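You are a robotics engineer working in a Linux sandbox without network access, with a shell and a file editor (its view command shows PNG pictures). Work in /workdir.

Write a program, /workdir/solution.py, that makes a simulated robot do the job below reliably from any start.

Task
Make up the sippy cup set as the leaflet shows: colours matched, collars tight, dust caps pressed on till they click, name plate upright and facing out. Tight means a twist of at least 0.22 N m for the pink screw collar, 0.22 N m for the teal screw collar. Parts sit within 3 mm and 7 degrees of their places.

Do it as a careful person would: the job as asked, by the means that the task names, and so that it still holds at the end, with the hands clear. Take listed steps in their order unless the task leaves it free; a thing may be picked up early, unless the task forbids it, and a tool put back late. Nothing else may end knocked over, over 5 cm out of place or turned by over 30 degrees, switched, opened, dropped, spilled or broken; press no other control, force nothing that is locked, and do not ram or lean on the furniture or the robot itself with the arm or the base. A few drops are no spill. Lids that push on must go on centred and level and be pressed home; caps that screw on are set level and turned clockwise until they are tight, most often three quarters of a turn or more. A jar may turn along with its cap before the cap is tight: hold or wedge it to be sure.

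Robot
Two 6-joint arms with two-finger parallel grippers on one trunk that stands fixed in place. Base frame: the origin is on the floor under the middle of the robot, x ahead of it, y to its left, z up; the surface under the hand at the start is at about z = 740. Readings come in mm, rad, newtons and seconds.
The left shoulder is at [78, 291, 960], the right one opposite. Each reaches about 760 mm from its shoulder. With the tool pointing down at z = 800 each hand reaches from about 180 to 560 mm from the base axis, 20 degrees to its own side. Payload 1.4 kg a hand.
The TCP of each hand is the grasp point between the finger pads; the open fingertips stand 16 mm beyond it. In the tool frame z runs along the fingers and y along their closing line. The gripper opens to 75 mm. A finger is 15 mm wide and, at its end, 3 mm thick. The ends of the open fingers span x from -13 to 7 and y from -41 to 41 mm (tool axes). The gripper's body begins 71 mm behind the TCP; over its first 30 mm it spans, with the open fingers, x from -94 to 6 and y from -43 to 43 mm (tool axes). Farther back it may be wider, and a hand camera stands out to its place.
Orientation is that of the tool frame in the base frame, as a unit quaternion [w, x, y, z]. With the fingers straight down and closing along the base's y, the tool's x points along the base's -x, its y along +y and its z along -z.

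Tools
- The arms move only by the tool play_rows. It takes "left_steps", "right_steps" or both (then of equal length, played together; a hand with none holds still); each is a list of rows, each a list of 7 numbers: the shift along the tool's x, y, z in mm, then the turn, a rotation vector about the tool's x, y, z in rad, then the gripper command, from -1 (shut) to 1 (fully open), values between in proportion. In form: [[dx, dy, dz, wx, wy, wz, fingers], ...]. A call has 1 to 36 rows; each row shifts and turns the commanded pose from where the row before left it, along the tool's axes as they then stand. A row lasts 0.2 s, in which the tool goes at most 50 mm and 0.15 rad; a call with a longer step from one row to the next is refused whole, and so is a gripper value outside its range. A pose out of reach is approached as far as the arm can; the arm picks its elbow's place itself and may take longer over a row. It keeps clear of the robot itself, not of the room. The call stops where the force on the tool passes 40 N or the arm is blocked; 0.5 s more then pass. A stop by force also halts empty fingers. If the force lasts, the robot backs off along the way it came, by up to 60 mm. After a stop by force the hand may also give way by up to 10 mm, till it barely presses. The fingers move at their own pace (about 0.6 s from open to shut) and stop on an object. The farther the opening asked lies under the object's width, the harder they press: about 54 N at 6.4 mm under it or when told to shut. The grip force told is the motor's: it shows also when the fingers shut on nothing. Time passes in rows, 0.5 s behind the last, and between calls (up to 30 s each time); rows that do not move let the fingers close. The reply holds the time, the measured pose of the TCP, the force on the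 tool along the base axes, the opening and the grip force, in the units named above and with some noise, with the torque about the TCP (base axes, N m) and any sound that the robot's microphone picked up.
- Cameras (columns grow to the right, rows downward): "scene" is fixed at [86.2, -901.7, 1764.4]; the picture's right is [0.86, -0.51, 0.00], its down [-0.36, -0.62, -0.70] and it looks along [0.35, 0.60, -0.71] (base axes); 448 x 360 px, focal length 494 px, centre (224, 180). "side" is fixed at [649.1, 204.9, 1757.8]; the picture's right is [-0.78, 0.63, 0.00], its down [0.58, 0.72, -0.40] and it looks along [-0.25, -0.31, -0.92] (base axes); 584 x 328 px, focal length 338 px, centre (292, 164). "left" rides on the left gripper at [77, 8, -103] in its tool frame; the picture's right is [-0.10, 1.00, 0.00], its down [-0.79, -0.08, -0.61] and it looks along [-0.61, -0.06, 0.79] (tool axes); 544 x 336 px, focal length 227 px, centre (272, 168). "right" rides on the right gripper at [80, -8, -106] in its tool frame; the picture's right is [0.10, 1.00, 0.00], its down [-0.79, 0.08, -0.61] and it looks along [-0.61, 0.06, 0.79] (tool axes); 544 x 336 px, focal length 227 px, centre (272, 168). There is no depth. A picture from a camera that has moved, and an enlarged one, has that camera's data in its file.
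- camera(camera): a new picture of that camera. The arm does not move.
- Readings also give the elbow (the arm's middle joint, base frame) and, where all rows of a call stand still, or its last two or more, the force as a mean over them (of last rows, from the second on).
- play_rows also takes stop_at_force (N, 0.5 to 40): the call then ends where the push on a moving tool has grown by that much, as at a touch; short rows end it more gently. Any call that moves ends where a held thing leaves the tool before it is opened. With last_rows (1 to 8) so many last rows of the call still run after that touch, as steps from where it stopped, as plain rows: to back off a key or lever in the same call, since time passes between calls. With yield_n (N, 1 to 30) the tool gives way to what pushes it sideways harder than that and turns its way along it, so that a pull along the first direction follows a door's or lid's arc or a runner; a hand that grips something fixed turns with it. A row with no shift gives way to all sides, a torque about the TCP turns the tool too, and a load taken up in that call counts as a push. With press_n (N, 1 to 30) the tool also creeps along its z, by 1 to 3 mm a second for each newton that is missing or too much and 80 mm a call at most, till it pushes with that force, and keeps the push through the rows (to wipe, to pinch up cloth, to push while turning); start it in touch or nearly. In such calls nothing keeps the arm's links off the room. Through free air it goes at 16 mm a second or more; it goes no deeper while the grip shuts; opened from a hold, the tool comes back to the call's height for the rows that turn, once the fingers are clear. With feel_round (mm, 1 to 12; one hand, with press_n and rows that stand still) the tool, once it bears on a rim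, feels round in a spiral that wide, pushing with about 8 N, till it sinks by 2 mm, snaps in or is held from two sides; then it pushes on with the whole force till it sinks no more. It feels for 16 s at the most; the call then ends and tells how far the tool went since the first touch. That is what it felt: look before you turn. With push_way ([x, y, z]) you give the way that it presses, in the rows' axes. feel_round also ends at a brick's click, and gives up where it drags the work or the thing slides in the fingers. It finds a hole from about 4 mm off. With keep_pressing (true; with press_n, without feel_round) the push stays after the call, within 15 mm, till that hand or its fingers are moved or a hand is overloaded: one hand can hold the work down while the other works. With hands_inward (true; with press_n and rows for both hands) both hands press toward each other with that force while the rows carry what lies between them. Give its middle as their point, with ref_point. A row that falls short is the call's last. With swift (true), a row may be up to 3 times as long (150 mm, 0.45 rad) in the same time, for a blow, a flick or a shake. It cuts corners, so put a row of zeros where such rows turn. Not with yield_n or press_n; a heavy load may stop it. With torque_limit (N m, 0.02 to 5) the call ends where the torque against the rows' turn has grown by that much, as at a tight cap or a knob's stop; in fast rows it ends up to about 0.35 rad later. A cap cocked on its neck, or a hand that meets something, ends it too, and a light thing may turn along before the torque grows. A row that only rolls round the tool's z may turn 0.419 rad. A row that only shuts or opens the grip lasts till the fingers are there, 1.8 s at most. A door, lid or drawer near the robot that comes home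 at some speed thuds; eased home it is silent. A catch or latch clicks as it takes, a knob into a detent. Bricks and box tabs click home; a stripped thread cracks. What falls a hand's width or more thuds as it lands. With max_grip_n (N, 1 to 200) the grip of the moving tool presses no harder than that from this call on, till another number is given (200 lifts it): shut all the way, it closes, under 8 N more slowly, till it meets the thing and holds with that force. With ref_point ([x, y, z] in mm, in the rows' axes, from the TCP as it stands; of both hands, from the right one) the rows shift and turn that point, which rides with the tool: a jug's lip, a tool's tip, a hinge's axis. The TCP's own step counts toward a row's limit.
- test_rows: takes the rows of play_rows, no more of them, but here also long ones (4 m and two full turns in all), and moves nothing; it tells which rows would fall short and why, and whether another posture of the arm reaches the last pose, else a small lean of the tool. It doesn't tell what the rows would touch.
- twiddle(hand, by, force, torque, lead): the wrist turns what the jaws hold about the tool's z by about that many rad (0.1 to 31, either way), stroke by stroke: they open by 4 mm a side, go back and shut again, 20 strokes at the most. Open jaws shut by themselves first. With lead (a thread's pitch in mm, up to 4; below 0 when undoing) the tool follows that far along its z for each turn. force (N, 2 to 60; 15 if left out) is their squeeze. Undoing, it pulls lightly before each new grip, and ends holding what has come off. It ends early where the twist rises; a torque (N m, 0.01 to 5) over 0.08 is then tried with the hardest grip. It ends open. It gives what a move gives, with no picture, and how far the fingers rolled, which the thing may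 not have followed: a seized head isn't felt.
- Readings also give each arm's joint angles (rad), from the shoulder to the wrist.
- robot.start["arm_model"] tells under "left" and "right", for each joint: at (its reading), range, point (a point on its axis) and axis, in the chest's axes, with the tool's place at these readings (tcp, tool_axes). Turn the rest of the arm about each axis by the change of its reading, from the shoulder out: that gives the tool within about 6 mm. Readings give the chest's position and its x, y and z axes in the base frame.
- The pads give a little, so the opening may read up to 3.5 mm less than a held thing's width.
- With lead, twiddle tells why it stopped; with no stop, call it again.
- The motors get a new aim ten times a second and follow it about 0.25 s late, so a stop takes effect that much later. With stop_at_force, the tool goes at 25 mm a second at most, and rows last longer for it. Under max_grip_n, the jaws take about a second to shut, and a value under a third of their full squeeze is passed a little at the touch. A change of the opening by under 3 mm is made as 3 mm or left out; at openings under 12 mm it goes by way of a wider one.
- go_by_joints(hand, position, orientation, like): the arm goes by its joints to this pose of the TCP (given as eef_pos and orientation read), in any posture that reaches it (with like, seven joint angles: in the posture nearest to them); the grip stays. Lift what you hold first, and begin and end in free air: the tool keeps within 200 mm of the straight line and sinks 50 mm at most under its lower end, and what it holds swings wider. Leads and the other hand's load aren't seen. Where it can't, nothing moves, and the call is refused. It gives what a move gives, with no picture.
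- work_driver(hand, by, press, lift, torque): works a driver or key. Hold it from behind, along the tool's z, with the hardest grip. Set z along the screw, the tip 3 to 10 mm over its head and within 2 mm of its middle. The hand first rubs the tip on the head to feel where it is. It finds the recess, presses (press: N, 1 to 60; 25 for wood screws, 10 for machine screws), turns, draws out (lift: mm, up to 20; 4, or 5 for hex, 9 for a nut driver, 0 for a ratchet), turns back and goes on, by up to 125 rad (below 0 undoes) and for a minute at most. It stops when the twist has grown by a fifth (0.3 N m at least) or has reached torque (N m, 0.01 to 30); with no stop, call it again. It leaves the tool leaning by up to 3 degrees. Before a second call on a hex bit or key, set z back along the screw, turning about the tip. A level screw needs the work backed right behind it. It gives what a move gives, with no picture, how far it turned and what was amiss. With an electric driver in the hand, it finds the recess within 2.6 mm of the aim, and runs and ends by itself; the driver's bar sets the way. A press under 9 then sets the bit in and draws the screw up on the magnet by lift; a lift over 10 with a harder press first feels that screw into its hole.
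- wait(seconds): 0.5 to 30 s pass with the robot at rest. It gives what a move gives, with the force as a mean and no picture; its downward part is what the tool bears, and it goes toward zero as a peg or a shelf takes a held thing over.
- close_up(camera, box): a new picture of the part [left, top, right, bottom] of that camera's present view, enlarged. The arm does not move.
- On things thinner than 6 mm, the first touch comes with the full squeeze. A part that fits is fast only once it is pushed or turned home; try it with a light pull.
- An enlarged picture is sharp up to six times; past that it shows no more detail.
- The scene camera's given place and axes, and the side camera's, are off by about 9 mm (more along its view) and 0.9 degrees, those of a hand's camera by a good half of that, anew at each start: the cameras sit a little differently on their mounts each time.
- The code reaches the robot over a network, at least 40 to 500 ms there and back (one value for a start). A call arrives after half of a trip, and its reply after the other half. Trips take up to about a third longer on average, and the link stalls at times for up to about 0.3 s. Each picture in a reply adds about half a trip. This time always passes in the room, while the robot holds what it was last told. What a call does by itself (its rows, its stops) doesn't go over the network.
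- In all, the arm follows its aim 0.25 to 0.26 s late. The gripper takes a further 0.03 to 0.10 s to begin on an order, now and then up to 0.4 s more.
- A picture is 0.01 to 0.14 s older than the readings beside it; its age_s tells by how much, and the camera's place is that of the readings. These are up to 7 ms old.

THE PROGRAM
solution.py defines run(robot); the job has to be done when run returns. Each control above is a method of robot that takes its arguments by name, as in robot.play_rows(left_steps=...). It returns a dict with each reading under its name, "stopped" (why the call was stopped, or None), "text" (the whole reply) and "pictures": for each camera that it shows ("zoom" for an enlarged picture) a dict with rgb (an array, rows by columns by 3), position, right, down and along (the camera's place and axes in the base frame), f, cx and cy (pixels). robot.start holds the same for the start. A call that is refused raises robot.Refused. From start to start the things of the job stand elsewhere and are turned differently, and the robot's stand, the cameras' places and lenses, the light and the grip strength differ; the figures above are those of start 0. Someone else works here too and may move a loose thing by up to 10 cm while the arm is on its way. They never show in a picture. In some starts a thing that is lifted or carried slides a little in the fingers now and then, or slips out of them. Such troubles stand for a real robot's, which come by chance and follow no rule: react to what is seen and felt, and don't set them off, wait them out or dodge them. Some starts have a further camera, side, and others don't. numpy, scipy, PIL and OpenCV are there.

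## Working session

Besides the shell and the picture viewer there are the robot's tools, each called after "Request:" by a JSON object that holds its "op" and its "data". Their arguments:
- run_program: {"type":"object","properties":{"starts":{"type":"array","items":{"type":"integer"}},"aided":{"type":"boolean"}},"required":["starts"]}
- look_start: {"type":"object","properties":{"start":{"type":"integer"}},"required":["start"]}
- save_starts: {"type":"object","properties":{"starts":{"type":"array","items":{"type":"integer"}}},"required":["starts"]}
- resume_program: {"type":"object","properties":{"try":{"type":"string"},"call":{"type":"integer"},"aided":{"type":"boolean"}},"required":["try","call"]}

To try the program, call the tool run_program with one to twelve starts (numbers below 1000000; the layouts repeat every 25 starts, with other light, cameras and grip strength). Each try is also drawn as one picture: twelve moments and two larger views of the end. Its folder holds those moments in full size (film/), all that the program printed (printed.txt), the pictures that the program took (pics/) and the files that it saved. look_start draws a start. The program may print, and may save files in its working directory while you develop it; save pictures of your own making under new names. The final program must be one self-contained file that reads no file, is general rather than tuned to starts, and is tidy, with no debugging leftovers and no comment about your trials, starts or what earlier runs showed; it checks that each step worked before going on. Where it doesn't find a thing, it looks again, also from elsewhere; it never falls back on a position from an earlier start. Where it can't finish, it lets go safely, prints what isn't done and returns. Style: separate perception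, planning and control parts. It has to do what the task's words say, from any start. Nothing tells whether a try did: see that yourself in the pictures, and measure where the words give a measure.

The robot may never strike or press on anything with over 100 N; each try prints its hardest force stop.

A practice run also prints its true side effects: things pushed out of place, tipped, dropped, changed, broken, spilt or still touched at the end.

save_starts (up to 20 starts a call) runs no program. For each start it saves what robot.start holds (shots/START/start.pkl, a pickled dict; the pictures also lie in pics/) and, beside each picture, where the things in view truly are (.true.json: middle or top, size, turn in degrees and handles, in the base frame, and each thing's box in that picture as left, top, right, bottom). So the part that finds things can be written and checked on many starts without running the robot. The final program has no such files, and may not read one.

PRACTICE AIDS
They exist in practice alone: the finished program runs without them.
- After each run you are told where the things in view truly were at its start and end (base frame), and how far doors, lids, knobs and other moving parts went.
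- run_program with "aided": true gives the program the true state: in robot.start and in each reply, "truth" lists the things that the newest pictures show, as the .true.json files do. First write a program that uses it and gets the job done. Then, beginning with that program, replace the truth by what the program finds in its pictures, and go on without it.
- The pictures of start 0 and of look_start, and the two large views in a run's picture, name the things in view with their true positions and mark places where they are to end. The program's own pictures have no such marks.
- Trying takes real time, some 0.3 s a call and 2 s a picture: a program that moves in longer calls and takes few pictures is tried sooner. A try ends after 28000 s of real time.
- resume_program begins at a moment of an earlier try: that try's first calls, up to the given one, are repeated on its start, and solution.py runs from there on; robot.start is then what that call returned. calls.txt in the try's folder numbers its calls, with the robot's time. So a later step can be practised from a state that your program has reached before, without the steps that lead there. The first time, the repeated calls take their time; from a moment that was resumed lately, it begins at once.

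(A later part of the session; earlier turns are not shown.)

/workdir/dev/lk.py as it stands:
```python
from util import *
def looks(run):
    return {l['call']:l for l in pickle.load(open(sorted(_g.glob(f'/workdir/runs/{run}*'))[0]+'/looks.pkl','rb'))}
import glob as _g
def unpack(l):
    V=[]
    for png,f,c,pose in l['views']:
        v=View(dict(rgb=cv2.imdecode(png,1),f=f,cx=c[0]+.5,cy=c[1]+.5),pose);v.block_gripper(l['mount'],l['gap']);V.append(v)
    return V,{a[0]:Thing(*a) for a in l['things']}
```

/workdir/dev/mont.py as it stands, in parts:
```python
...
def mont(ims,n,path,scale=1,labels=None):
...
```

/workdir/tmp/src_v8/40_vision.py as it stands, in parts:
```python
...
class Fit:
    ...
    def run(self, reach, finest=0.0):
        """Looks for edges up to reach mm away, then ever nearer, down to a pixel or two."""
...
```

Request:
{"op": "run_program", "data": {"starts": [162,163,165,166,167,168,169,170,171,172,173,174]}}

```text
start 162: the program ran to its end; ended at 1727 s after 1401 calls; force stops 0; side effects: none; picture: runs/028_start162/film.png
truly, at the start (base frame, mm): bamboo gift stand middle [536.0, -365.0, 762.0], turned -90.0 degrees; pink sippy cup middle [543.0, -165.0, 804.0], turned -90.0 degrees; pink handle ring middle [376.0, 193.0, 770.0], turned -14.0 degrees; drinking spout middle [529.0, 224.0, 762.0], turned 118.0 degrees; teal sippy cup middle [543.0, -75.0, 804.0], turned -90.0 degrees; teal handle ring middle [423.0, -11.0, 779.0], turned -90.0 degrees; drinking spout middle [641.0, 126.0, 758.0], turned 132.0 degrees; name plate middle [415.0, -435.0, 772.0], turned -90.0 degrees; pink screw collar middle [447.0, -143.0, 759.0], turned -69.0 degrees; pink dust cap middle [566.0, 14.0, 766.0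], turned 22.0 degrees; teal screw collar middle [395.0, -247.0, 759.0], turned -157.0 degrees; teal dust cap middle [364.0, -523.0, 762.0], turned 103.0 degrees; black kit board middle [485.0, -165.0, 751.0], turned -90.0 degrees; wooden block middle [423.0, -11.0, 776.0], turned -90.0 degrees; wooden block middle [423.0, 137.0, 776.0], turned -90.0 degrees
truly, at the end (base frame, mm): bamboo gift stand middle [544.0, -365.0, 762.0], turned -90.0 degrees; pink sippy cup middle [552.0, -297.0, 816.0], turned -83.0 degrees; pink handle ring middle [552.0, -297.0, 829.0], turned -91.0 degrees; drinking spout middle [551.0, -433.0, 883.0], turned 28.0 degrees; teal sippy cup middle [551.0, -433.0, 816.0], turned -111.0 degrees; teal handle ring middle [551.0, -433.0, 829.0], turned -88.0 degrees; drinking spout middle [553.0, -297.0, 883.0], turned 75.0 degrees; name plate middle [503.0, -364.0, 784.0], turned -90.0 degrees; pink screw collar middle [552.0, -297.0, 871.0], turned 96.0 degrees; pink dust cap middle [552.0, -297.0, 894.0], turned 21.0 degrees; teal screw collar middle [551.0, -433.0, 871.0], turned -9.0 degrees; teal dust cap middle [551.0, -433.0, 894.0], turned 114.0 degrees; wooden block middle [424.0, 137.0, 776.0], turned -90.0 degrees; black kit board middle [487.0, -165.0, 751.0], turned -90.0 degrees
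Taking stock: something has been moved.
The sippy cup set is made up.

start 163: the program ran to its end; ended at 2412 s after 1427 calls; force stops 0; side effects: none; picture: runs/028_start163/film.png
truly, at the start (base frame, mm): bamboo gift stand middle [486.0, -315.0, 762.0], turned -90.0 degrees; pink sippy cup middle [476.0, -116.0, 804.0], turned 82.0 degrees; pink handle ring middle [358.0, 252.0, 770.0], turned 163.0 degrees; drinking spout middle [591.0, 213.0, 758.0], turned -155.0 degrees; teal sippy cup middle [466.0, -24.0, 804.0], turned -107.0 degrees; teal handle ring middle [373.0, 39.0, 779.0], turned -90.0 degrees; drinking spout middle [502.0, 265.0, 764.0], turned -84.0 degrees; name plate middle [365.0, -385.0, 772.0], turned -90.0 degrees; pink screw collar middle [373.0, -80.0, 759.0], turned 90.0 degrees; pink dust cap middle [471.0, 85.0, 766.0], turned 171.0 degrees; teal screw collar middle [383.0, -175.0, 759.0], turned 91.0 degrees; teal dust cap middle [385.0, -278.0, 766.0], turned -48.0 degrees; wooden block middle [373.0, 187.0, 776.0], turned -90.0 degrees; wooden block middle [373.0, 39.0, 776.0], turned -90.0 degrees; black kit board middle [435.0, -115.0, 751.0], turned -90.0 degrees
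truly, at the end (base frame, mm): bamboo gift stand middle [491.0, -316.0, 762.0], turned -90.0 degrees; pink sippy cup middle [498.0, -247.0, 816.0], turned 52.0 degrees; pink handle ring middle [498.0, -248.0, 829.0], turned 89.0 degrees; drinking spout middle [499.0, -384.0, 883.0], turned 127.0 degrees; teal sippy cup middle [499.0, -384.0, 816.0], turned -113.0 degrees; teal handle ring middle [498.0, -384.0, 829.0], turned -90.0 degrees; drinking spout middle [498.0, -248.0, 883.0], turned 92.0 degrees; name plate middle [450.0, -316.0, 784.0], turned -90.0 degrees; pink screw collar middle [498.0, -247.0, 871.0], turned -130.0 degrees; pink dust cap middle [498.0, -247.0, 894.0], turned 141.0 degrees; teal screw collar middle [499.0, -384.0, 871.0], turned -71.0 degrees; teal dust cap middle [499.0, -384.0, 894.0], turned -55.0 degrees; wooden block middle [374.0, 187.0, 776.0], turned -90.0 degrees
Taking stock: the pink ring is not to be seen.
Taking stock: the pink ring is not where it should be.
Taking stock: the pink ring will not go home.
Taking stock: something has been moved.
The sippy cup set is made up.

start 165: the program ran to its end; ended at 1331 s after 1033 calls; force stops 0; side effects: none; picture: runs/028_start165/film.png
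truly, at the start (base frame, mm): bamboo gift stand middle [436.0, -365.0, 762.0], turned -90.0 degrees; pink sippy cup middle [490.0, -173.0, 804.0], turned -25.0 degrees; pink handle ring middle [270.0, 151.0, 758.0], turned -122.0 degrees; drinking spout middle [529.0, 47.0, 758.0], turned -54.0 degrees; teal sippy cup middle [443.0, -75.0, 804.0], turned -90.0 degrees; teal handle ring middle [323.0, -11.0, 779.0], turned -90.0 degrees; drinking spout middle [419.0, 151.0, 767.0], turned 171.0 degrees; name plate middle [315.0, -435.0, 772.0], turned -90.0 degrees; pink screw collar middle [383.0, -162.0, 759.0], turned -71.0 degrees; pink dust cap middle [404.0, 15.0, 766.0], turned 87.0 degrees; teal screw collar middle [301.0, -223.0, 759.0], turned -171.0 degrees; teal dust cap middle [265.0, -476.0, 764.0], turned 7.0 degrees; wooden block middle [323.0, 137.0, 776.0], turned -90.0 degrees; wooden block middle [323.0, -11.0, 776.0], turned -90.0 degrees; black kit board middle [385.0, -165.0, 751.0], turned -90.0 degrees
truly, at the end (base frame, mm): bamboo gift stand middle [439.0, -364.0, 762.0], turned -91.0 degrees; pink sippy cup middle [447.0, -296.0, 816.0], turned 115.0 degrees; pink handle ring middle [447.0, -296.0, 829.0], turned -91.0 degrees; drinking spout middle [445.0, -432.0, 883.0], turned -81.0 degrees; teal sippy cup middle [445.0, -431.0, 816.0], turned -107.0 degrees; teal handle ring middle [445.0, -431.0, 829.0], turned -91.0 degrees; drinking spout middle [447.0, -297.0, 883.0], turned -41.0 degrees; name plate middle [399.0, -363.0, 784.0], turned -91.0 degrees; pink screw collar middle [447.0, -296.0, 871.0], turned -113.0 degrees; pink dust cap middle [447.0, -296.0, 894.0], turned 18.0 degrees; teal screw collar middle [445.0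, -431.0, 871.0], turned -20.0 degrees; teal dust cap middle [445.0, -431.0, 894.0], turned -6.0 degrees; wooden block middle [324.0, 137.0, 776.0], turned -90.0 degrees; black kit board middle [386.0, -165.0, 751.0], turned -90.0 degrees; towel basket middle [585.0, 440.0, 775.0], turned -90.0 degrees; dishtowel middle [612.0, 427.0, 765.0], its own corners [[616.0, 556.0, 745.0], [543.0, 418.0, 747.0], [672.0, 311.0, 745.0], [676.0, 440.0, 761.0]], 22% lying open
Taking stock: the pink ring will not go home.
The sippy cup set is made up.

start 166: the program ran to its end; ended at 2000 s after 1284 calls; force stops 0; side effects: none; picture: runs/028_start166/film.png
truly, at the start (base frame, mm): bamboo gift stand middle [536.0, -365.0, 762.0], turned -90.0 degrees; pink sippy cup middle [543.0, -165.0, 804.0], turned -90.0 degrees; pink handle ring middle [419.0, 231.0, 770.0], turned 61.0 degrees; drinking spout middle [588.0, 190.0, 767.0], turned 85.0 degrees; teal sippy cup middle [561.0, -75.0, 804.0], turned -24.0 degrees; teal handle ring middle [423.0, -11.0, 779.0], turned -90.0 degrees; drinking spout middle [570.0, 96.0, 767.0], turned -176.0 degrees; name plate middle [415.0, -435.0, 772.0], turned -90.0 degrees; pink screw collar middle [423.0, -130.0, 759.0], turned 90.0 degrees; pink dust cap middle [592.0, 17.0, 766.0], turned -12.0 degrees; teal screw collar middle [402.0, -207.0, 759.0], turned 4.0 degrees; teal dust cap middle [349.0, -470.0, 757.0], turned -58.0 degrees; wooden block middle [423.0, -11.0, 776.0], turned -90.0 degrees; black kit board middle [485.0, -165.0, 751.0], turned -90.0 degrees; wooden block middle [423.0, 137.0, 776.0], turned -90.0 degrees
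truly, at the end (base frame, mm): bamboo gift stand middle [543.0, -364.0, 762.0], turned -90.0 degrees; pink sippy cup middle [550.0, -297.0, 816.0], turned -149.0 degrees; pink handle ring middle [551.0, -297.0, 829.0], turned 90.0 degrees; drinking spout middle [550.0, -432.0, 883.0], turned -22.0 degrees; teal sippy cup middle [550.0, -432.0, 816.0], turned -42.0 degrees; teal handle ring middle [549.0, -432.0, 829.0], turned -90.0 degrees; drinking spout middle [551.0, -296.0, 883.0], turned 135.0 degrees; name plate middle [503.0, -363.0, 784.0], turned -90.0 degrees; pink screw collar middle [550.0, -297.0, 871.0], turned 158.0 degrees; pink dust cap middle [550.0, -297.0, 894.0], turned -11.0 degrees; teal screw collar middle [550.0, -432.0, 871.0], turned 143.0 degrees; teal dust cap middle [550.0, -432.0, 894.0], turned -39.0 degrees; wooden block middle [424.0, 137.0, 776.0], turned -90.0 degrees; black kit board middle [486.0, -165.0, 751.0], turned -90.0 degrees
Taking stock: something has been moved.
Taking stock: something has been moved.
Taking stock: the teal cap lies differently.
The sippy cup set is made up.

start 167: the program ran to its end; ended at 1679 s after 1132 calls; force stops 0; side effects: none; picture: runs/028_start167/film.png
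truly, at the start (base frame, mm): bamboo gift stand middle [536.0, -365.0, 762.0], turned -90.0 degrees; pink sippy cup middle [543.0, -165.0, 804.0], turned -90.0 degrees; pink handle ring middle [414.0, 214.0, 766.0], turned -178.0 degrees; drinking spout middle [643.0, 140.0, 758.0], turned -20.0 degrees; teal sippy cup middle [569.0, -76.0, 804.0], turned -11.0 degrees; teal handle ring middle [423.0, -11.0, 779.0], turned -90.0 degrees; drinking spout middle [526.0, 151.0, 767.0], turned -119.0 degrees; name plate middle [415.0, -435.0, 772.0], turned -90.0 degrees; pink screw collar middle [386.0, -116.0, 759.0], turned -99.0 degrees; pink dust cap middle [499.0, 10.0, 766.0], turned -38.0 degrees; teal screw collar middle [391.0, -219.0, 759.0], turned 60.0 degrees; teal dust cap middle [350.0, -367.0, 761.0], turned -13.0 degrees; black kit board middle [485.0, -165.0, 751.0], turned -90.0 degrees; wooden block middle [423.0, -11.0, 776.0], turned -90.0 degrees; wooden block middle [423.0, 137.0, 776.0], turned -90.0 degrees
truly, at the end (base frame, mm): bamboo gift stand middle [545.0, -366.0, 762.0], turned -90.0 degrees; pink sippy cup middle [553.0, -298.0, 816.0], turned -130.0 degrees; pink handle ring middle [553.0, -298.0, 829.0], turned 90.0 degrees; drinking spout middle [552.0, -298.0, 883.0], turned -103.0 degrees; teal sippy cup middle [553.0, -434.0, 816.0], turned -51.0 degrees; teal handle ring middle [553.0, -435.0, 829.0], turned -90.0 degrees; drinking spout middle [553.0, -434.0, 883.0], turned -141.0 degrees; name plate middle [504.0, -365.0, 784.0], turned -90.0 degrees; pink screw collar middle [553.0, -298.0, 871.0], turned 28.0 degrees; pink dust cap middle [553.0, -298.0, 894.0], turned -59.0 degrees; teal screw collar middle [553.0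, -434.0, 871.0], turned 179.0 degrees; teal dust cap middle [553.0, -434.0, 894.0], turned -18.0 degrees; wooden block middle [424.0, 137.0, 776.0], turned -90.0 degrees; black kit board middle [487.0, -165.0, 751.0], turned -90.0 degrees
Taking stock: something has been moved.
Taking stock: the teal cap lies differently.
The sippy cup set is made up.

start 168: the program ran to its end; ended at 1395 s after 1024 calls; force stops 0; side effects: none; picture: runs/028_start168/film.png
truly, at the start (base frame, mm): bamboo gift stand middle [486.0, -415.0, 762.0], turned -90.0 degrees; pink sippy cup middle [493.0, -215.0, 804.0], turned -90.0 degrees; pink handle ring middle [325.0, 159.0, 766.0], turned -123.0 degrees; drinking spout middle [441.0, 168.0, 763.0], turned -76.0 degrees; teal sippy cup middle [493.0, -125.0, 804.0], turned -90.0 degrees; teal handle ring middle [373.0, -61.0, 779.0], turned -90.0 degrees; drinking spout middle [562.0, 160.0, 762.0], turned -48.0 degrees; name plate middle [365.0, -485.0, 772.0], turned -90.0 degrees; pink screw collar middle [373.0, -180.0, 759.0], turned 90.0 degrees; pink dust cap middle [487.0, -22.0, 766.0], turned -133.0 degrees; teal screw collar middle [373.0, -270.0, 759.0], turned 90.0 degrees; teal dust cap middle [333.0, -373.0, 766.0], turned 139.0 degrees; wooden block middle [373.0, 87.0, 776.0], turned -90.0 degrees; wooden block middle [373.0, -61.0, 776.0], turned -90.0 degrees; black kit board middle [435.0, -215.0, 751.0], turned -90.0 degrees; sippy cup leaflet middle [731.0, -307.0, 873.0], turned -100.0 degrees
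truly, at the end (base frame, mm): bamboo gift stand middle [494.0, -417.0, 762.0], turned -90.0 degrees; pink sippy cup middle [501.0, -349.0, 816.0], turned -108.0 degrees; pink handle ring middle [501.0, -349.0, 829.0], turned 92.0 degrees; drinking spout middle [501.0, -484.0, 883.0], turned -128.0 degrees; teal sippy cup middle [501.0, -484.0, 816.0], turned -113.0 degrees; teal handle ring middle [502.0, -484.0, 829.0], turned -91.0 degrees; drinking spout middle [501.0, -348.0, 883.0], turned 169.0 degrees; name plate middle [452.0, -416.0, 784.0], turned -90.0 degrees; pink screw collar middle [501.0, -349.0, 871.0], turned -128.0 degrees; pink dust cap middle [501.0, -349.0, 894.0], turned 179.0 degrees; teal screw collar middle [501.0, -484.0, 871.0], turned -115.0 degrees; teal dust cap middle [501.0, -484.0, 894.0], turned 149.0 degrees; black kit board middle [437.0, -215.0, 751.0], turned -90.0 degrees; wooden block middle [374.0, 87.0, 776.0], turned -90.0 degrees; wooden block middle [374.0, -61.0, 776.0], turned -90.0 degrees
The sippy cup set is made up.

start 169: the program ran to its end; ended at 1454 s after 1147 calls; force stops 0; side effects: none; picture: runs/028_start169/film.png
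truly, at the start (base frame, mm): bamboo gift stand middle [536.0, -215.0, 762.0], turned -90.0 degrees; pink sippy cup middle [543.0, -15.0, 804.0], turned -90.0 degrees; pink handle ring middle [351.0, 345.0, 770.0], turned 8.0 degrees; drinking spout middle [642.0, 301.0, 758.0], turned 41.0 degrees; teal sippy cup middle [529.0, 74.0, 804.0], turned 90.0 degrees; teal handle ring middle [423.0, 139.0, 779.0], turned -90.0 degrees; drinking spout middle [494.0, 395.0, 758.0], turned -167.0 degrees; name plate middle [415.0, -285.0, 772.0], turned -90.0 degrees; pink screw collar middle [423.0, 20.0, 759.0], turned 90.0 degrees; pink dust cap middle [609.0, 135.0, 763.0], turned -10.0 degrees; teal screw collar middle [422.0, -55.0, 759.0], turned 82.0 degrees; teal dust cap middle [357.0, -152.0, 762.0], turned -72.0 degrees; wooden block middle [423.0, 139.0, 776.0], turned -90.0 degrees; wooden block middle [423.0, 287.0, 776.0], turned -90.0 degrees; black kit board middle [485.0, -15.0, 751.0], turned -90.0 degrees
truly, at the end (base frame, mm): bamboo gift stand middle [543.0, -213.0, 762.0], turned -90.0 degrees; pink sippy cup middle [552.0, -145.0, 816.0], turned -109.0 degrees; pink handle ring middle [551.0, -145.0, 829.0], turned -91.0 degrees; drinking spout middle [552.0, -145.0, 883.0], turned -47.0 degrees; teal sippy cup middle [550.0, -280.0, 816.0], turned 96.0 degrees; teal handle ring middle [550.0, -280.0, 829.0], turned -93.0 degrees; drinking spout middle [550.0, -281.0, 883.0], turned 141.0 degrees; name plate middle [501.0, -213.0, 784.0], turned -90.0 degrees; pink screw collar middle [552.0, -145.0, 871.0], turned -147.0 degrees; pink dust cap middle [552.0, -145.0, 894.0], turned -32.0 degrees; teal screw collar middle [550.0, -280.0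, 871.0], turned -106.0 degrees; teal dust cap middle [550.0, -280.0, 894.0], turned -169.0 degrees; wooden block middle [424.0, 287.0, 776.0], turned -90.0 degrees; wooden block middle [425.0, 139.0, 776.0], turned -90.0 degrees
The sippy cup set is made up.

start 170: the program ran to its end; ended at 1726 s after 1265 calls; force stops 0; side effects: none; picture: runs/028_start170/film.png
truly, at the start (base frame, mm): bamboo gift stand middle [536.0, -265.0, 762.0], turned -90.0 degrees; pink sippy cup middle [559.0, -95.0, 804.0], turned 90.0 degrees; pink handle ring middle [409.0, 331.0, 770.0], turned -54.0 degrees; drinking spout middle [571.0, 279.0, 767.0], turned 53.0 degrees; teal sippy cup middle [571.0, 20.0, 804.0], turned 137.0 degrees; teal handle ring middle [423.0, 89.0, 779.0], turned -90.0 degrees; drinking spout middle [587.0, 193.0, 767.0], turned 142.0 degrees; name plate middle [415.0, -335.0, 772.0], turned -90.0 degrees; pink screw collar middle [452.0, -40.0, 759.0], turned -178.0 degrees; pink dust cap middle [510.0, 125.0, 766.0], turned -5.0 degrees; teal screw collar middle [423.0, -120.0, 759.0], turned 90.0 degrees; teal dust cap middle [357.0, -414.0, 762.0], turned 152.0 degrees; wooden block middle [423.0, 89.0, 776.0], turned -90.0 degrees; wooden block middle [423.0, 237.0, 776.0], turned -90.0 degrees; black kit board middle [485.0, -65.0, 751.0], turned -90.0 degrees
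truly, at the end (base frame, mm): bamboo gift stand middle [544.0, -264.0, 762.0], turned -90.0 degrees; pink sippy cup middle [553.0, -196.0, 816.0], turned 100.0 degrees; pink handle ring middle [553.0, -195.0, 829.0], turned -90.0 degrees; drinking spout middle [552.0, -195.0, 883.0], turned 16.0 degrees; teal sippy cup middle [551.0, -332.0, 816.0], turned 175.0 degrees; teal handle ring middle [551.0, -332.0, 829.0], turned -92.0 degrees; drinking spout middle [551.0, -332.0, 883.0], turned 111.0 degrees; name plate middle [503.0, -265.0, 784.0], turned -90.0 degrees; pink screw collar middle [553.0, -196.0, 871.0], turned -22.0 degrees; pink dust cap middle [553.0, -196.0, 894.0], turned 17.0 degrees; teal screw collar middle [551.0, -332.0, 871.0], turned -95.0 degrees; teal dust cap middle [551.0, -332.0, 894.0], turned 161.0 degrees; wooden block middle [424.0, 237.0, 776.0], turned -90.0 degrees; wooden block middle [424.0, 89.0, 776.0], turned -90.0 degrees
Taking stock: the teal cap lies differently.
The sippy cup set is made up.

start 171: the program ran to its end; ended at 1940 s after 1391 calls; force stops 0; side effects: none; picture: runs/028_start171/film.png
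truly, at the start (base frame, mm): bamboo gift stand middle [536.0, -165.0, 762.0], turned -90.0 degrees; pink sippy cup middle [510.0, 37.0, 804.0], turned -1.0 degrees; pink handle ring middle [384.0, 400.0, 766.0], turned -164.0 degrees; drinking spout middle [530.0, 307.0, 767.0], turned 92.0 degrees; teal sippy cup middle [585.0, 126.0, 804.0], turned 13.0 degrees; teal handle ring middle [423.0, 189.0, 779.0], turned -90.0 degrees; drinking spout middle [608.0, 292.0, 763.0], turned 110.0 degrees; name plate middle [415.0, -235.0, 772.0], turned -90.0 degrees; pink screw collar middle [423.0, 70.0, 759.0], turned 90.0 degrees; pink dust cap middle [503.0, 235.0, 766.0], turned 16.0 degrees; teal screw collar middle [423.0, -20.0, 759.0], turned 90.0 degrees; teal dust cap middle [368.0, -131.0, 765.0], turned 142.0 degrees; wooden block middle [423.0, 189.0, 776.0], turned -90.0 degrees; wooden block middle [423.0, 337.0, 776.0], turned -90.0 degrees; black kit board middle [485.0, 35.0, 751.0], turned -90.0 degrees
truly, at the end (base frame, mm): bamboo gift stand middle [541.0, -163.0, 762.0], turned -91.0 degrees; pink sippy cup middle [550.0, -95.0, 816.0], turned 14.0 degrees; pink handle ring middle [551.0, -95.0, 829.0], turned 90.0 degrees; drinking spout middle [549.0, -231.0, 883.0], turned 37.0 degrees; teal sippy cup middle [549.0, -231.0, 816.0], turned 12.0 degrees; teal handle ring middle [548.0, -231.0, 829.0], turned -91.0 degrees; drinking spout middle [550.0, -95.0, 883.0], turned 88.0 degrees; name plate middle [501.0, -164.0, 784.0], turned -90.0 degrees; pink screw collar middle [550.0, -95.0, 871.0], turned -117.0 degrees; pink dust cap middle [550.0, -95.0, 894.0], turned 51.0 degrees; teal screw collar middle [549.0, -231.0, 871.0],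 turned -147.0 degrees; teal dust cap middle [549.0, -231.0, 894.0], turned 24.0 degrees; wooden block middle [424.0, 337.0, 776.0], turned -90.0 degrees; wooden block middle [424.0, 189.0, 776.0], turned -90.0 degrees
Taking stock: something has been moved.
Taking stock: the pink cup is not where it should be.
Taking stock: something has been moved.
The sippy cup set is made up.

start 172: the program ran to its end; ended at 1947 s after 1378 calls; force stops 0; side effects: none; picture: runs/028_start172/film.png
truly, at the start (base frame, mm): bamboo gift stand middle [486.0, -365.0, 762.0], turned -90.0 degrees; pink sippy cup middle [470.0, -171.0, 804.0], turned 111.0 degrees; pink handle ring middle [488.0, 197.0, 770.0], turned -29.0 degrees; drinking spout middle [585.0, 67.0, 758.0], turned 140.0 degrees; teal sippy cup middle [532.0, -82.0, 804.0], turned 161.0 degrees; teal handle ring middle [373.0, -11.0, 779.0], turned -90.0 degrees; drinking spout middle [493.0, 89.0, 767.0], turned -90.0 degrees; name plate middle [365.0, -435.0, 772.0], turned -90.0 degrees; pink screw collar middle [369.0, -140.0, 759.0], turned 74.0 degrees; pink dust cap middle [490.0, 26.0, 766.0], turned -169.0 degrees; teal screw collar middle [373.0, -220.0, 759.0], turned 90.0 degrees; teal dust cap middle [373.0, -305.0, 766.0], turned 90.0 degrees; black kit board middle [435.0, -165.0, 751.0], turned -90.0 degrees; wooden block middle [373.0, -11.0, 776.0], turned -90.0 degrees; wooden block middle [373.0, 137.0, 776.0], turned -90.0 degrees; towel basket middle [635.0, 440.0, 775.0], turned -90.0 degrees
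truly, at the end (base frame, mm): bamboo gift stand middle [492.0, -365.0, 762.0], turned -91.0 degrees; pink sippy cup middle [500.0, -297.0, 816.0], turned 100.0 degrees; pink handle ring middle [500.0, -297.0, 829.0], turned -91.0 degrees; drinking spout middle [499.0, -434.0, 883.0], turned -45.0 degrees; teal sippy cup middle [499.0, -433.0, 816.0], turned 22.0 degrees; teal handle ring middle [499.0, -433.0, 829.0], turned 91.0 degrees; drinking spout middle [500.0, -297.0, 883.0], turned -89.0 degrees; name plate middle [451.0, -364.0, 784.0], turned -91.0 degrees; pink screw collar middle [500.0, -297.0, 871.0], turned -115.0 degrees; pink dust cap middle [500.0, -297.0, 894.0], turned 178.0 degrees; teal screw collar middle [499.0, -433.0, 871.0], turned 88.0 degrees; teal dust cap middle [499.0, -433.0, 894.0], turned 73.0 degrees; wooden block middle [374.0, 137.0, 776.0], turned -90.0 degrees; black kit board middle [436.0, -165.0, 751.0], turned -90.0 degrees
Taking stock: the pink ring will not go home.
The sippy cup set is made up.

start 173: the program ran to its end; ended at 1354 s after 1043 calls; force stops 0; side effects: none; picture: runs/028_start173/film.png
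truly, at the start (base frame, mm): bamboo gift stand middle [486.0, -415.0, 762.0], turned -90.0 degrees; pink sippy cup middle [450.0, -207.0, 804.0], turned -68.0 degrees; pink handle ring middle [338.0, 175.0, 770.0], turned 109.0 degrees; drinking spout middle [481.0, 133.0, 767.0], turned 104.0 degrees; teal sippy cup middle [493.0, -125.0, 804.0], turned -90.0 degrees; teal handle ring middle [373.0, -61.0, 779.0], turned -90.0 degrees; drinking spout middle [556.0, 192.0, 758.0], turned -9.0 degrees; name plate middle [365.0, -485.0, 772.0], turned -90.0 degrees; pink screw collar middle [357.0, -193.0, 759.0], turned 3.0 degrees; pink dust cap middle [493.0, -40.0, 766.0], turned 90.0 degrees; teal screw collar middle [359.0, -284.0, 759.0], turned 80.0 degrees; teal dust cap middle [300.0, -384.0, 761.0], turned -173.0 degrees; wooden block middle [373.0, 87.0, 776.0], turned -90.0 degrees; wooden block middle [373.0, -61.0, 776.0], turned -90.0 degrees; black kit board middle [435.0, -215.0, 751.0], turned -90.0 degrees
truly, at the end (base frame, mm): bamboo gift stand middle [492.0, -417.0, 762.0], turned -90.0 degrees; pink sippy cup middle [500.0, -349.0, 816.0], turned -100.0 degrees; pink handle ring middle [499.0, -350.0, 829.0], turned 88.0 degrees; drinking spout middle [500.0, -350.0, 883.0], turned 77.0 degrees; teal sippy cup middle [499.0, -485.0, 816.0], turned -84.0 degrees; teal handle ring middle [499.0, -484.0, 829.0], turned -91.0 degrees; drinking spout middle [499.0, -485.0, 883.0], turned -175.0 degrees; name plate middle [450.0, -416.0, 784.0], turned -90.0 degrees; pink screw collar middle [500.0, -349.0, 871.0], turned 139.0 degrees; pink dust cap middle [500.0, -349.0, 894.0], turned 57.0 degrees; teal screw collar middle [499.0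, -485.0, 871.0], turned -130.0 degrees; teal dust cap middle [499.0, -485.0, 894.0], turned 60.0 degrees; black kit board middle [436.0, -215.0, 751.0], turned -90.0 degrees; wooden block middle [374.0, 87.0, 776.0], turned -90.0 degrees
Taking stock: the pink ring lies differently.
The sippy cup set is made up.

start 174: the program ran to its end; ended at 1398 s after 1127 calls; force stops 0; side effects: none; picture: runs/028_start174/film.png
truly, at the start (base frame, mm): bamboo gift stand middle [536.0, -215.0, 762.0], turned -90.0 degrees; pink sippy cup middle [517.0, -27.0, 804.0], turned 135.0 degrees; pink handle ring middle [422.0, 361.0, 770.0], turned -147.0 degrees; drinking spout middle [531.0, 336.0, 767.0], turned 50.0 degrees; teal sippy cup middle [509.0, 73.0, 804.0], turned -158.0 degrees; teal handle ring middle [423.0, 139.0, 779.0], turned -90.0 degrees; drinking spout middle [628.0, 292.0, 758.0], turned 33.0 degrees; name plate middle [415.0, -285.0, 772.0], turned -90.0 degrees; pink screw collar middle [420.0, 30.0, 759.0], turned 13.0 degrees; pink dust cap middle [543.0, 160.0, 766.0], turned 90.0 degrees; teal screw collar middle [416.0, -62.0, 759.0], turned -92.0 degrees; teal dust cap middle [390.0, -184.0, 766.0], turned 161.0 degrees; wooden block middle [423.0, 287.0, 776.0], turned -90.0 degrees; wooden block middle [423.0, 139.0, 776.0], turned -90.0 degrees; black kit board middle [485.0, -15.0, 751.0], turned -90.0 degrees
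truly, at the end (base frame, mm): bamboo gift stand middle [543.0, -213.0, 762.0], turned -90.0 degrees; pink sippy cup middle [552.0, -144.0, 816.0], turned 98.0 degrees; pink handle ring middle [552.0, -144.0, 829.0], turned 91.0 degrees; drinking spout middle [552.0, -144.0, 883.0], turned 7.0 degrees; teal sippy cup middle [551.0, -280.0, 816.0], turned 131.0 degrees; teal handle ring middle [551.0, -280.0, 829.0], turned 90.0 degrees; drinking spout middle [551.0, -280.0, 883.0], turned -157.0 degrees; name plate middle [503.0, -213.0, 784.0], turned -90.0 degrees; pink screw collar middle [552.0, -144.0, 871.0], turned 122.0 degrees; pink dust cap middle [552.0, -144.0, 894.0], turned 103.0 degrees; teal screw collar middle [551.0, -280.0, 871.0], turned -74.0 degrees; teal dust cap middle [551.0, -280.0, 894.0], turned 144.0 degrees; wooden block middle [424.0, 287.0, 776.0], turned -90.0 degrees; wooden block middle [424.0, 139.0, 776.0], turned -90.0 degrees
The sippy cup set is made up.
```

View /workdir/runs/028_start167/film.png

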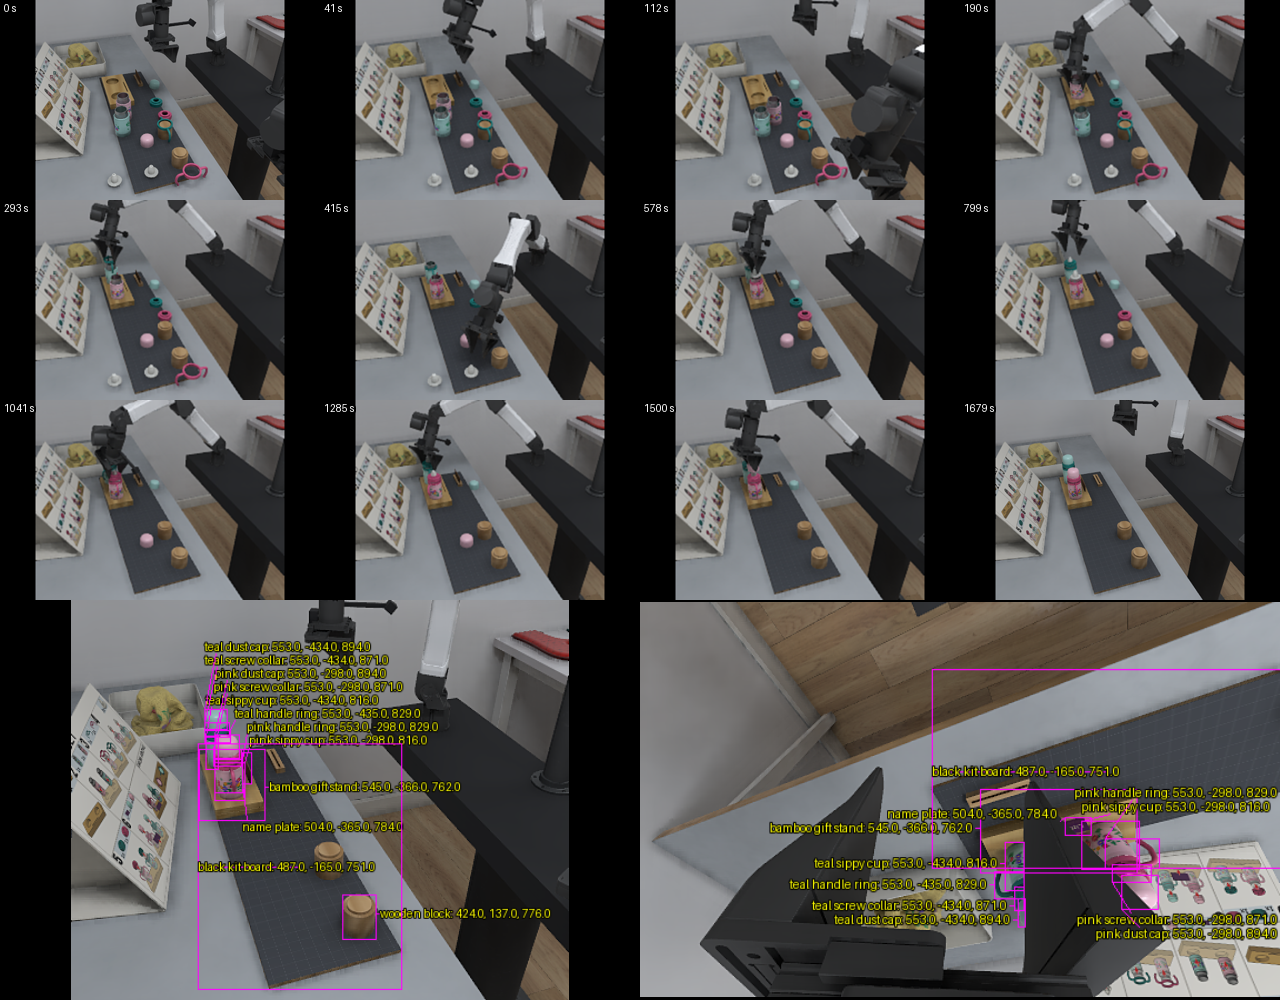

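```bash
cd /workdir; ls runs/028_start167 runs/028_start167/film; ls runs/028_start167/pics | head -5; ls runs/028_start167/pics | wc -l; ls start0 start0/pics
```

```text
runs/028_start167:
calls.txt
film
film.png
pics
printed.txt
solution.py

runs/028_start167/film:
00_0s.png
01_41s.png
02_112s.png
03_190s.png
04_293s.png
05_415s.png
06_578s.png
07_799s.png
08_1041s.png
09_1285s.png
10_1500s.png
11_1679s.png
000_left.json
000_left.png
000_right.json
000_right.png
000_scene.json
712
start0:
pics

start0/pics:
000_left.json
000_left.png
000_right.json
000_right.png
000_scene.json
000_scene.png
000_side.json
000_side.png
```

```bash
cd /workdir; ls runs/028_start172/pics | grep png | awk 'NR>4' | tr '\n' ' ' | cut -c1-1500; echo; cat dev/mont.py; for s in 163 165 172; do awk '{n[$4]++; if($4=="camera"){c++}; if ($2-t>20) printf "call %d (cam %d) +%.0fs; ", $1, c, $2-t; t=$2} END{print ""}' runs/028_start$s/calls.txt; done
```

```text
004_left.png 006_left.png 009_left.png 011_left.png 014_left.png 016_left.png 020_right.png 023_right.png 025_right.png 028_right.png 030_right.png 033_right.png 036_right.png 037_zoom.png 039_right.png 040_zoom.png 048_right.png 049_zoom.png 053_right.png 054_zoom.png 059_right.png 060_zoom.png 068_right.png 069_zoom.png 073_right.png 074_zoom.png 082_right.png 083_zoom.png 088_right.png 089_zoom.png 091_right.png 092_zoom.png 096_right.png 097_zoom.png 1000_zoom.png 1006_right.png 1007_zoom.png 1010_right.png 1011_zoom.png 1013_right.png 1014_zoom.png 1016_right.png 1017_zoom.png 1042_right.png 1043_zoom.png 1045_right.png 1046_zoom.png 1049_right.png 104_right.png 1050_zoom.png 105_zoom.png 1078_right.png 1079_zoom.png 1081_right.png 1082_zoom.png 1085_right.png 1086_zoom.png 108_right.png 110_zoom.png 1113_right.png 1114_zoom.png 1116_right.png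 1117_zoom.png 1121_right.png 1122_zoom.png 113_right.png 114_zoom.png 1155_right.png 1156_zoom.png 1159_right.png 1160_zoom.png 1162_right.png 1163_zoom.png 1165_right.png 1166_zoom.png 1176_right.png 1177_zoom.png 1179_right.png 1180_zoom.png 1185_right.png 1186_zoom.png 1198_right.png 1199_zoom.png 119_right.png 1201_right.png 1202_zoom.png 1204_right.png 1205_zoom.png 120_zoom.png 1210_right.png 1211_zoom.png 1220_right.png 1221_zoom.png 1224_right.png 1225_zoom.png 1230_right.png 1231_zoom.png 1238_right.png 1239_zoom.png 1242_right.png 1243_zoom.png 1246_right.png 1247_zoom.png 1251_right.png 1252_zoom.png 1256_right.png 1257_

import cv2,numpy as np,pickle,sys
def mont(ims,n,path,scale=1,labels=None):
    ims=[np.ascontiguousarray(i) for i in ims]
    h=max(i.shape[0] for i in ims);w=max(i.shape[1] for i in ims)
    out=[]
    for k,i in enumerate(ims):
        c=np.zeros((h,w,3),np.uint8);c[:i.shape[0],:i.shape[1]]=i[:,:,::-1]
        if scale!=1:c=cv2.resize(c,None,fx=scale,fy=scale,interpolation=cv2.INTER_AREA if scale<1 else cv2.INTER_CUBIC)
        cv2.putText(c,str(labels[k] if labels else k),(4,16),0,0.5,(0,255,255),1);out.append(c)
    while len(out)%n: out.append(np.zeros_like(out[0]))
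    cv2.imwrite(path,np.vstack([np.hstack(out[i:i+n]) for i in range(0,len(out),n)]))
if __name__=='__main__':
    st,L=pickle.load(open(sys.argv[1]+'/log.pkl','rb'))
    idx=eval(sys.argv[2]) if len(sys.argv)>2 else range(len(L))
    mont([L[i]['pic']['rgb'] for i in idx],int(sys.argv[3]) if len(sys.argv)>3 else 3,'/workdir/tmp/a.png',float(sys.argv[4]) if len(sys.argv)>4 else 1,[f"{i} {L[i]['tag']}" for i in idx])
call 27 (cam 12) +33s; call 79 (cam 36) +24s; call 236 (cam 74) +26s; call 262 (cam 86) +27s; call 288 (cam 98) +23s; call 318 (cam 111) +38s; 
call 27 (cam 12) +33s; call 162 (cam 38) +24s; call 298 (cam 69) +28s; 
call 27 (cam 12) +34s; call 188 (cam 44) +20s; 
```

```bash
cd /workdir; cat > dev/seq.py <<'EOF'
import sys,os,cv2,numpy as np
from mont import mont
d='/workdir/runs/'+sys.argv[1]+'/pics/'
F=sorted([f for f in os.listdir(d) if f.endswith('png')],key=lambda f:int(f.split('_')[0]))
if len(sys.argv)==2:
    o=[];run=[]
    for a,b in zip(F,F[1:]+['x']):
        if 'zoom' not in a and 'zoom' not in b: run.append(int(a.split('_')[0]))
        elif run: o.append((run[0],run[-1],len(run)));run=[]
    print(sys.argv[1],'surveys',o)
else:
    a,b=int(sys.argv[2]),int(sys.argv[3]);kind=sys.argv[4] if len(sys.argv)>4 else 'zoom'
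    G=[f for f in F if a<=int(f.split('_')[0])<=b and (kind in f if kind=='zoom' else 'zoom' not in f)]
    ims=[]
    for f in G:
        i=cv2.imread(d+f)[:,:,::-1];s=300/max(i.shape[:2]);ims.append(cv2.resize(i,None,fx=s,fy=s,interpolation=cv2.INTER_AREA))
    mont(ims,5,'/workdir/tmp/a.png',1,[f.split('_')[0] for f in G]);print(len(G))
EOF
for s in 163 165 172; do dev/py seq.py 028_start$s; done
```

```text
028_start163 surveys [(0, 98, 40), (243, 324, 36), (332, 356, 12), (615, 638, 12), (649, 673, 12)]
028_start165 surveys [(0, 33, 16), (306, 331, 12)]
028_start172 surveys [(0, 33, 16), (520, 545, 12)]
```

```bash
cd /workdir; dev/py seq.py 028_start172 400 520; cp tmp/a.png tmp/b.png; dev/py seq.py 028_start165 195 306
```

```text
18
17
```

View /workdir/tmp/b.png

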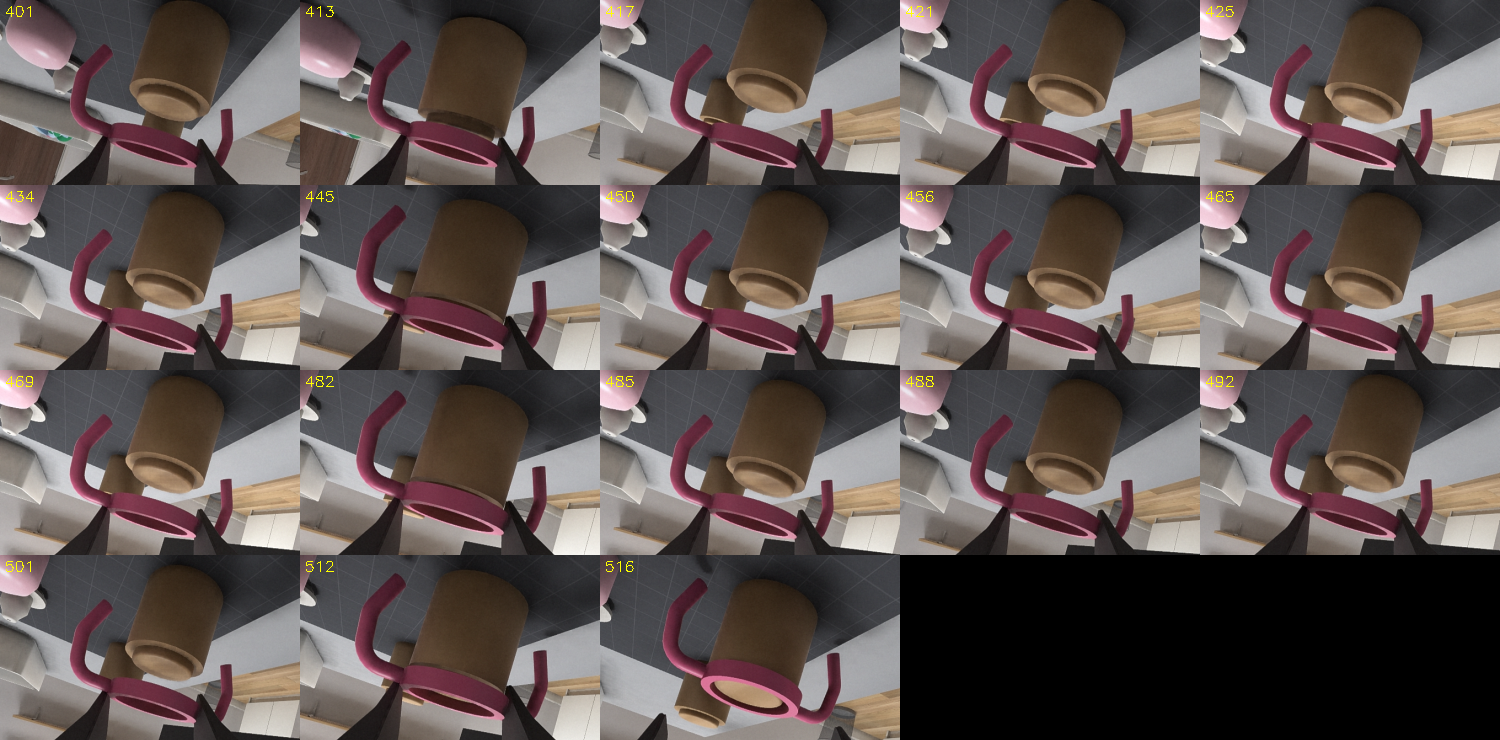

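View /workdir/tmp/a.png

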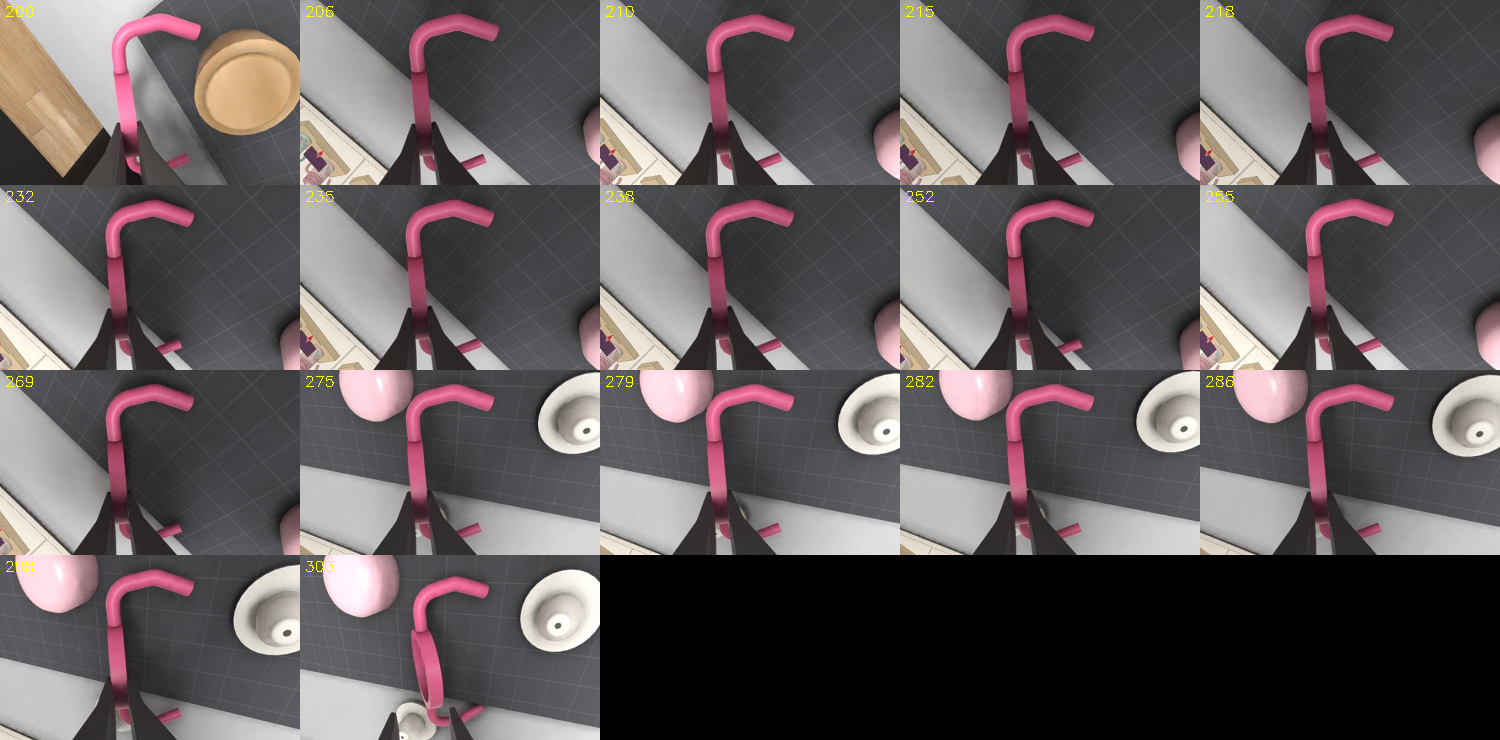

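```bash
cd /workdir; cat dev/sv.py; cat dev/t_find4.py; ls dev/x_*.py | tail -30 | tr '\n' ' '; dev/py seq.py 028_start163 1 33 wide
```

```text
from lk import *
import glob as G
def surveys(runs=('025','026')):
    for run in runs:
        for d in sorted(G.glob(f'/workdir/runs/{run}*')):
            F=sorted(G.glob(d+'/survey_*.pkl'),key=lambda s:int(s.split('_')[-1][:-4]))
            if not F: continue
            VV,things,riders,outside=pickle.load(open(F[0],'rb'));V=[]
            for png,f,c,pose,mount in VV:
                v=View(dict(rgb=cv2.imdecode(png,1),f=f,cx=c[0]+.5,cy=c[1]+.5),pose);v.block_gripper(mount,75);V.append(v)
            yield d.split('start')[-1],V,outside
def ortho(V,z,cell=3.):
    P=np.stack(np.meshgrid(np.arange(350,800,cell),np.arange(-720,720,cell),[z],indexing='ij'),-1)[:,:,0]
    acc=np.zeros(P.shape);w=np.full(P.shape[:2],1e-6)
    for v in V:
        uv,d=v.project(P);k=v.shows(P)*(d<600)*(300/np.linalg.norm(P-v.eye,axis=-1))**8
        acc+=k[...,None]*v.sample(v.rgb,uv);w+=k
    return acc/w[...,None],P
def outlined(im,P,outside,col=(255,0,0)):
    c=Clutter([]);c.outside=outside;b=c.beside(P)<0;im=im.copy();im[b^ndimage.binary_erosion(b)]=col;return im
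if __name__=='__main__':
    ims=[];L=[]
    for n,V,out in surveys():
        im,P=ortho(V,BOARD_Z);ims.append(np.clip(outlined(im,P,out),0,255).astype('u1'));L.append(n)
    mont(ims,3,'/workdir/tmp/a.png',1.1,L)
from sv import *
import re
for i,(n,V,out) in enumerate(surveys()):
    if i%2!=int(sys.argv[1]): continue
    d=G.glob(f'/workdir/runs/02[56]_start{n}')[0];f=sorted(G.glob(d+'/survey_*.pkl'),key=lambda s:int(s.split('_')[-1][:-4]))[0]
    things=pickle.load(open(f,'rb'))[1];sc=Scene();sc.put(Thing(*things[0]));sc.clutter=Clutter(V);sc.take_stock(V);c=f.split('_')[-1][:-4]
    old={m[1]:np.array(m[2].split(),float) for m in re.finditer(r'\[%s\] find (.*?) \[(.*?)\]'%c,open(d+'/log.txt').read())}
    o=''
    for t in kit():
        a=sc.things.get(t.name);b=old.get(t.name)
        if a is None or b is None: o+=f' | {t.name} new {a and a.pose[:3,3].round()} old {b}'
        elif min(length(a.pose[:3,3]-v) for k,v in old.items() if k==t.name or t.kind in('spout','block') and t.kind in k)>4: o+=f' | {t.name} {a.pose[:3,3].round()} old {b}'
    print(n,o,flush=True)
    pickle.dump(([(t.name,t.kind,t.pose,t.doubt,t.colour) for t in sc.others()],sc.clutter.outside),open('/workdir/tmp/world2_%s.pkl'%n,'wb'))
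dev/x_1.py dev/x_2.py dev/x_3.py dev/x_4.py dev/x_5.py dev/x_dbg.py dev/x_survey.py 12
```

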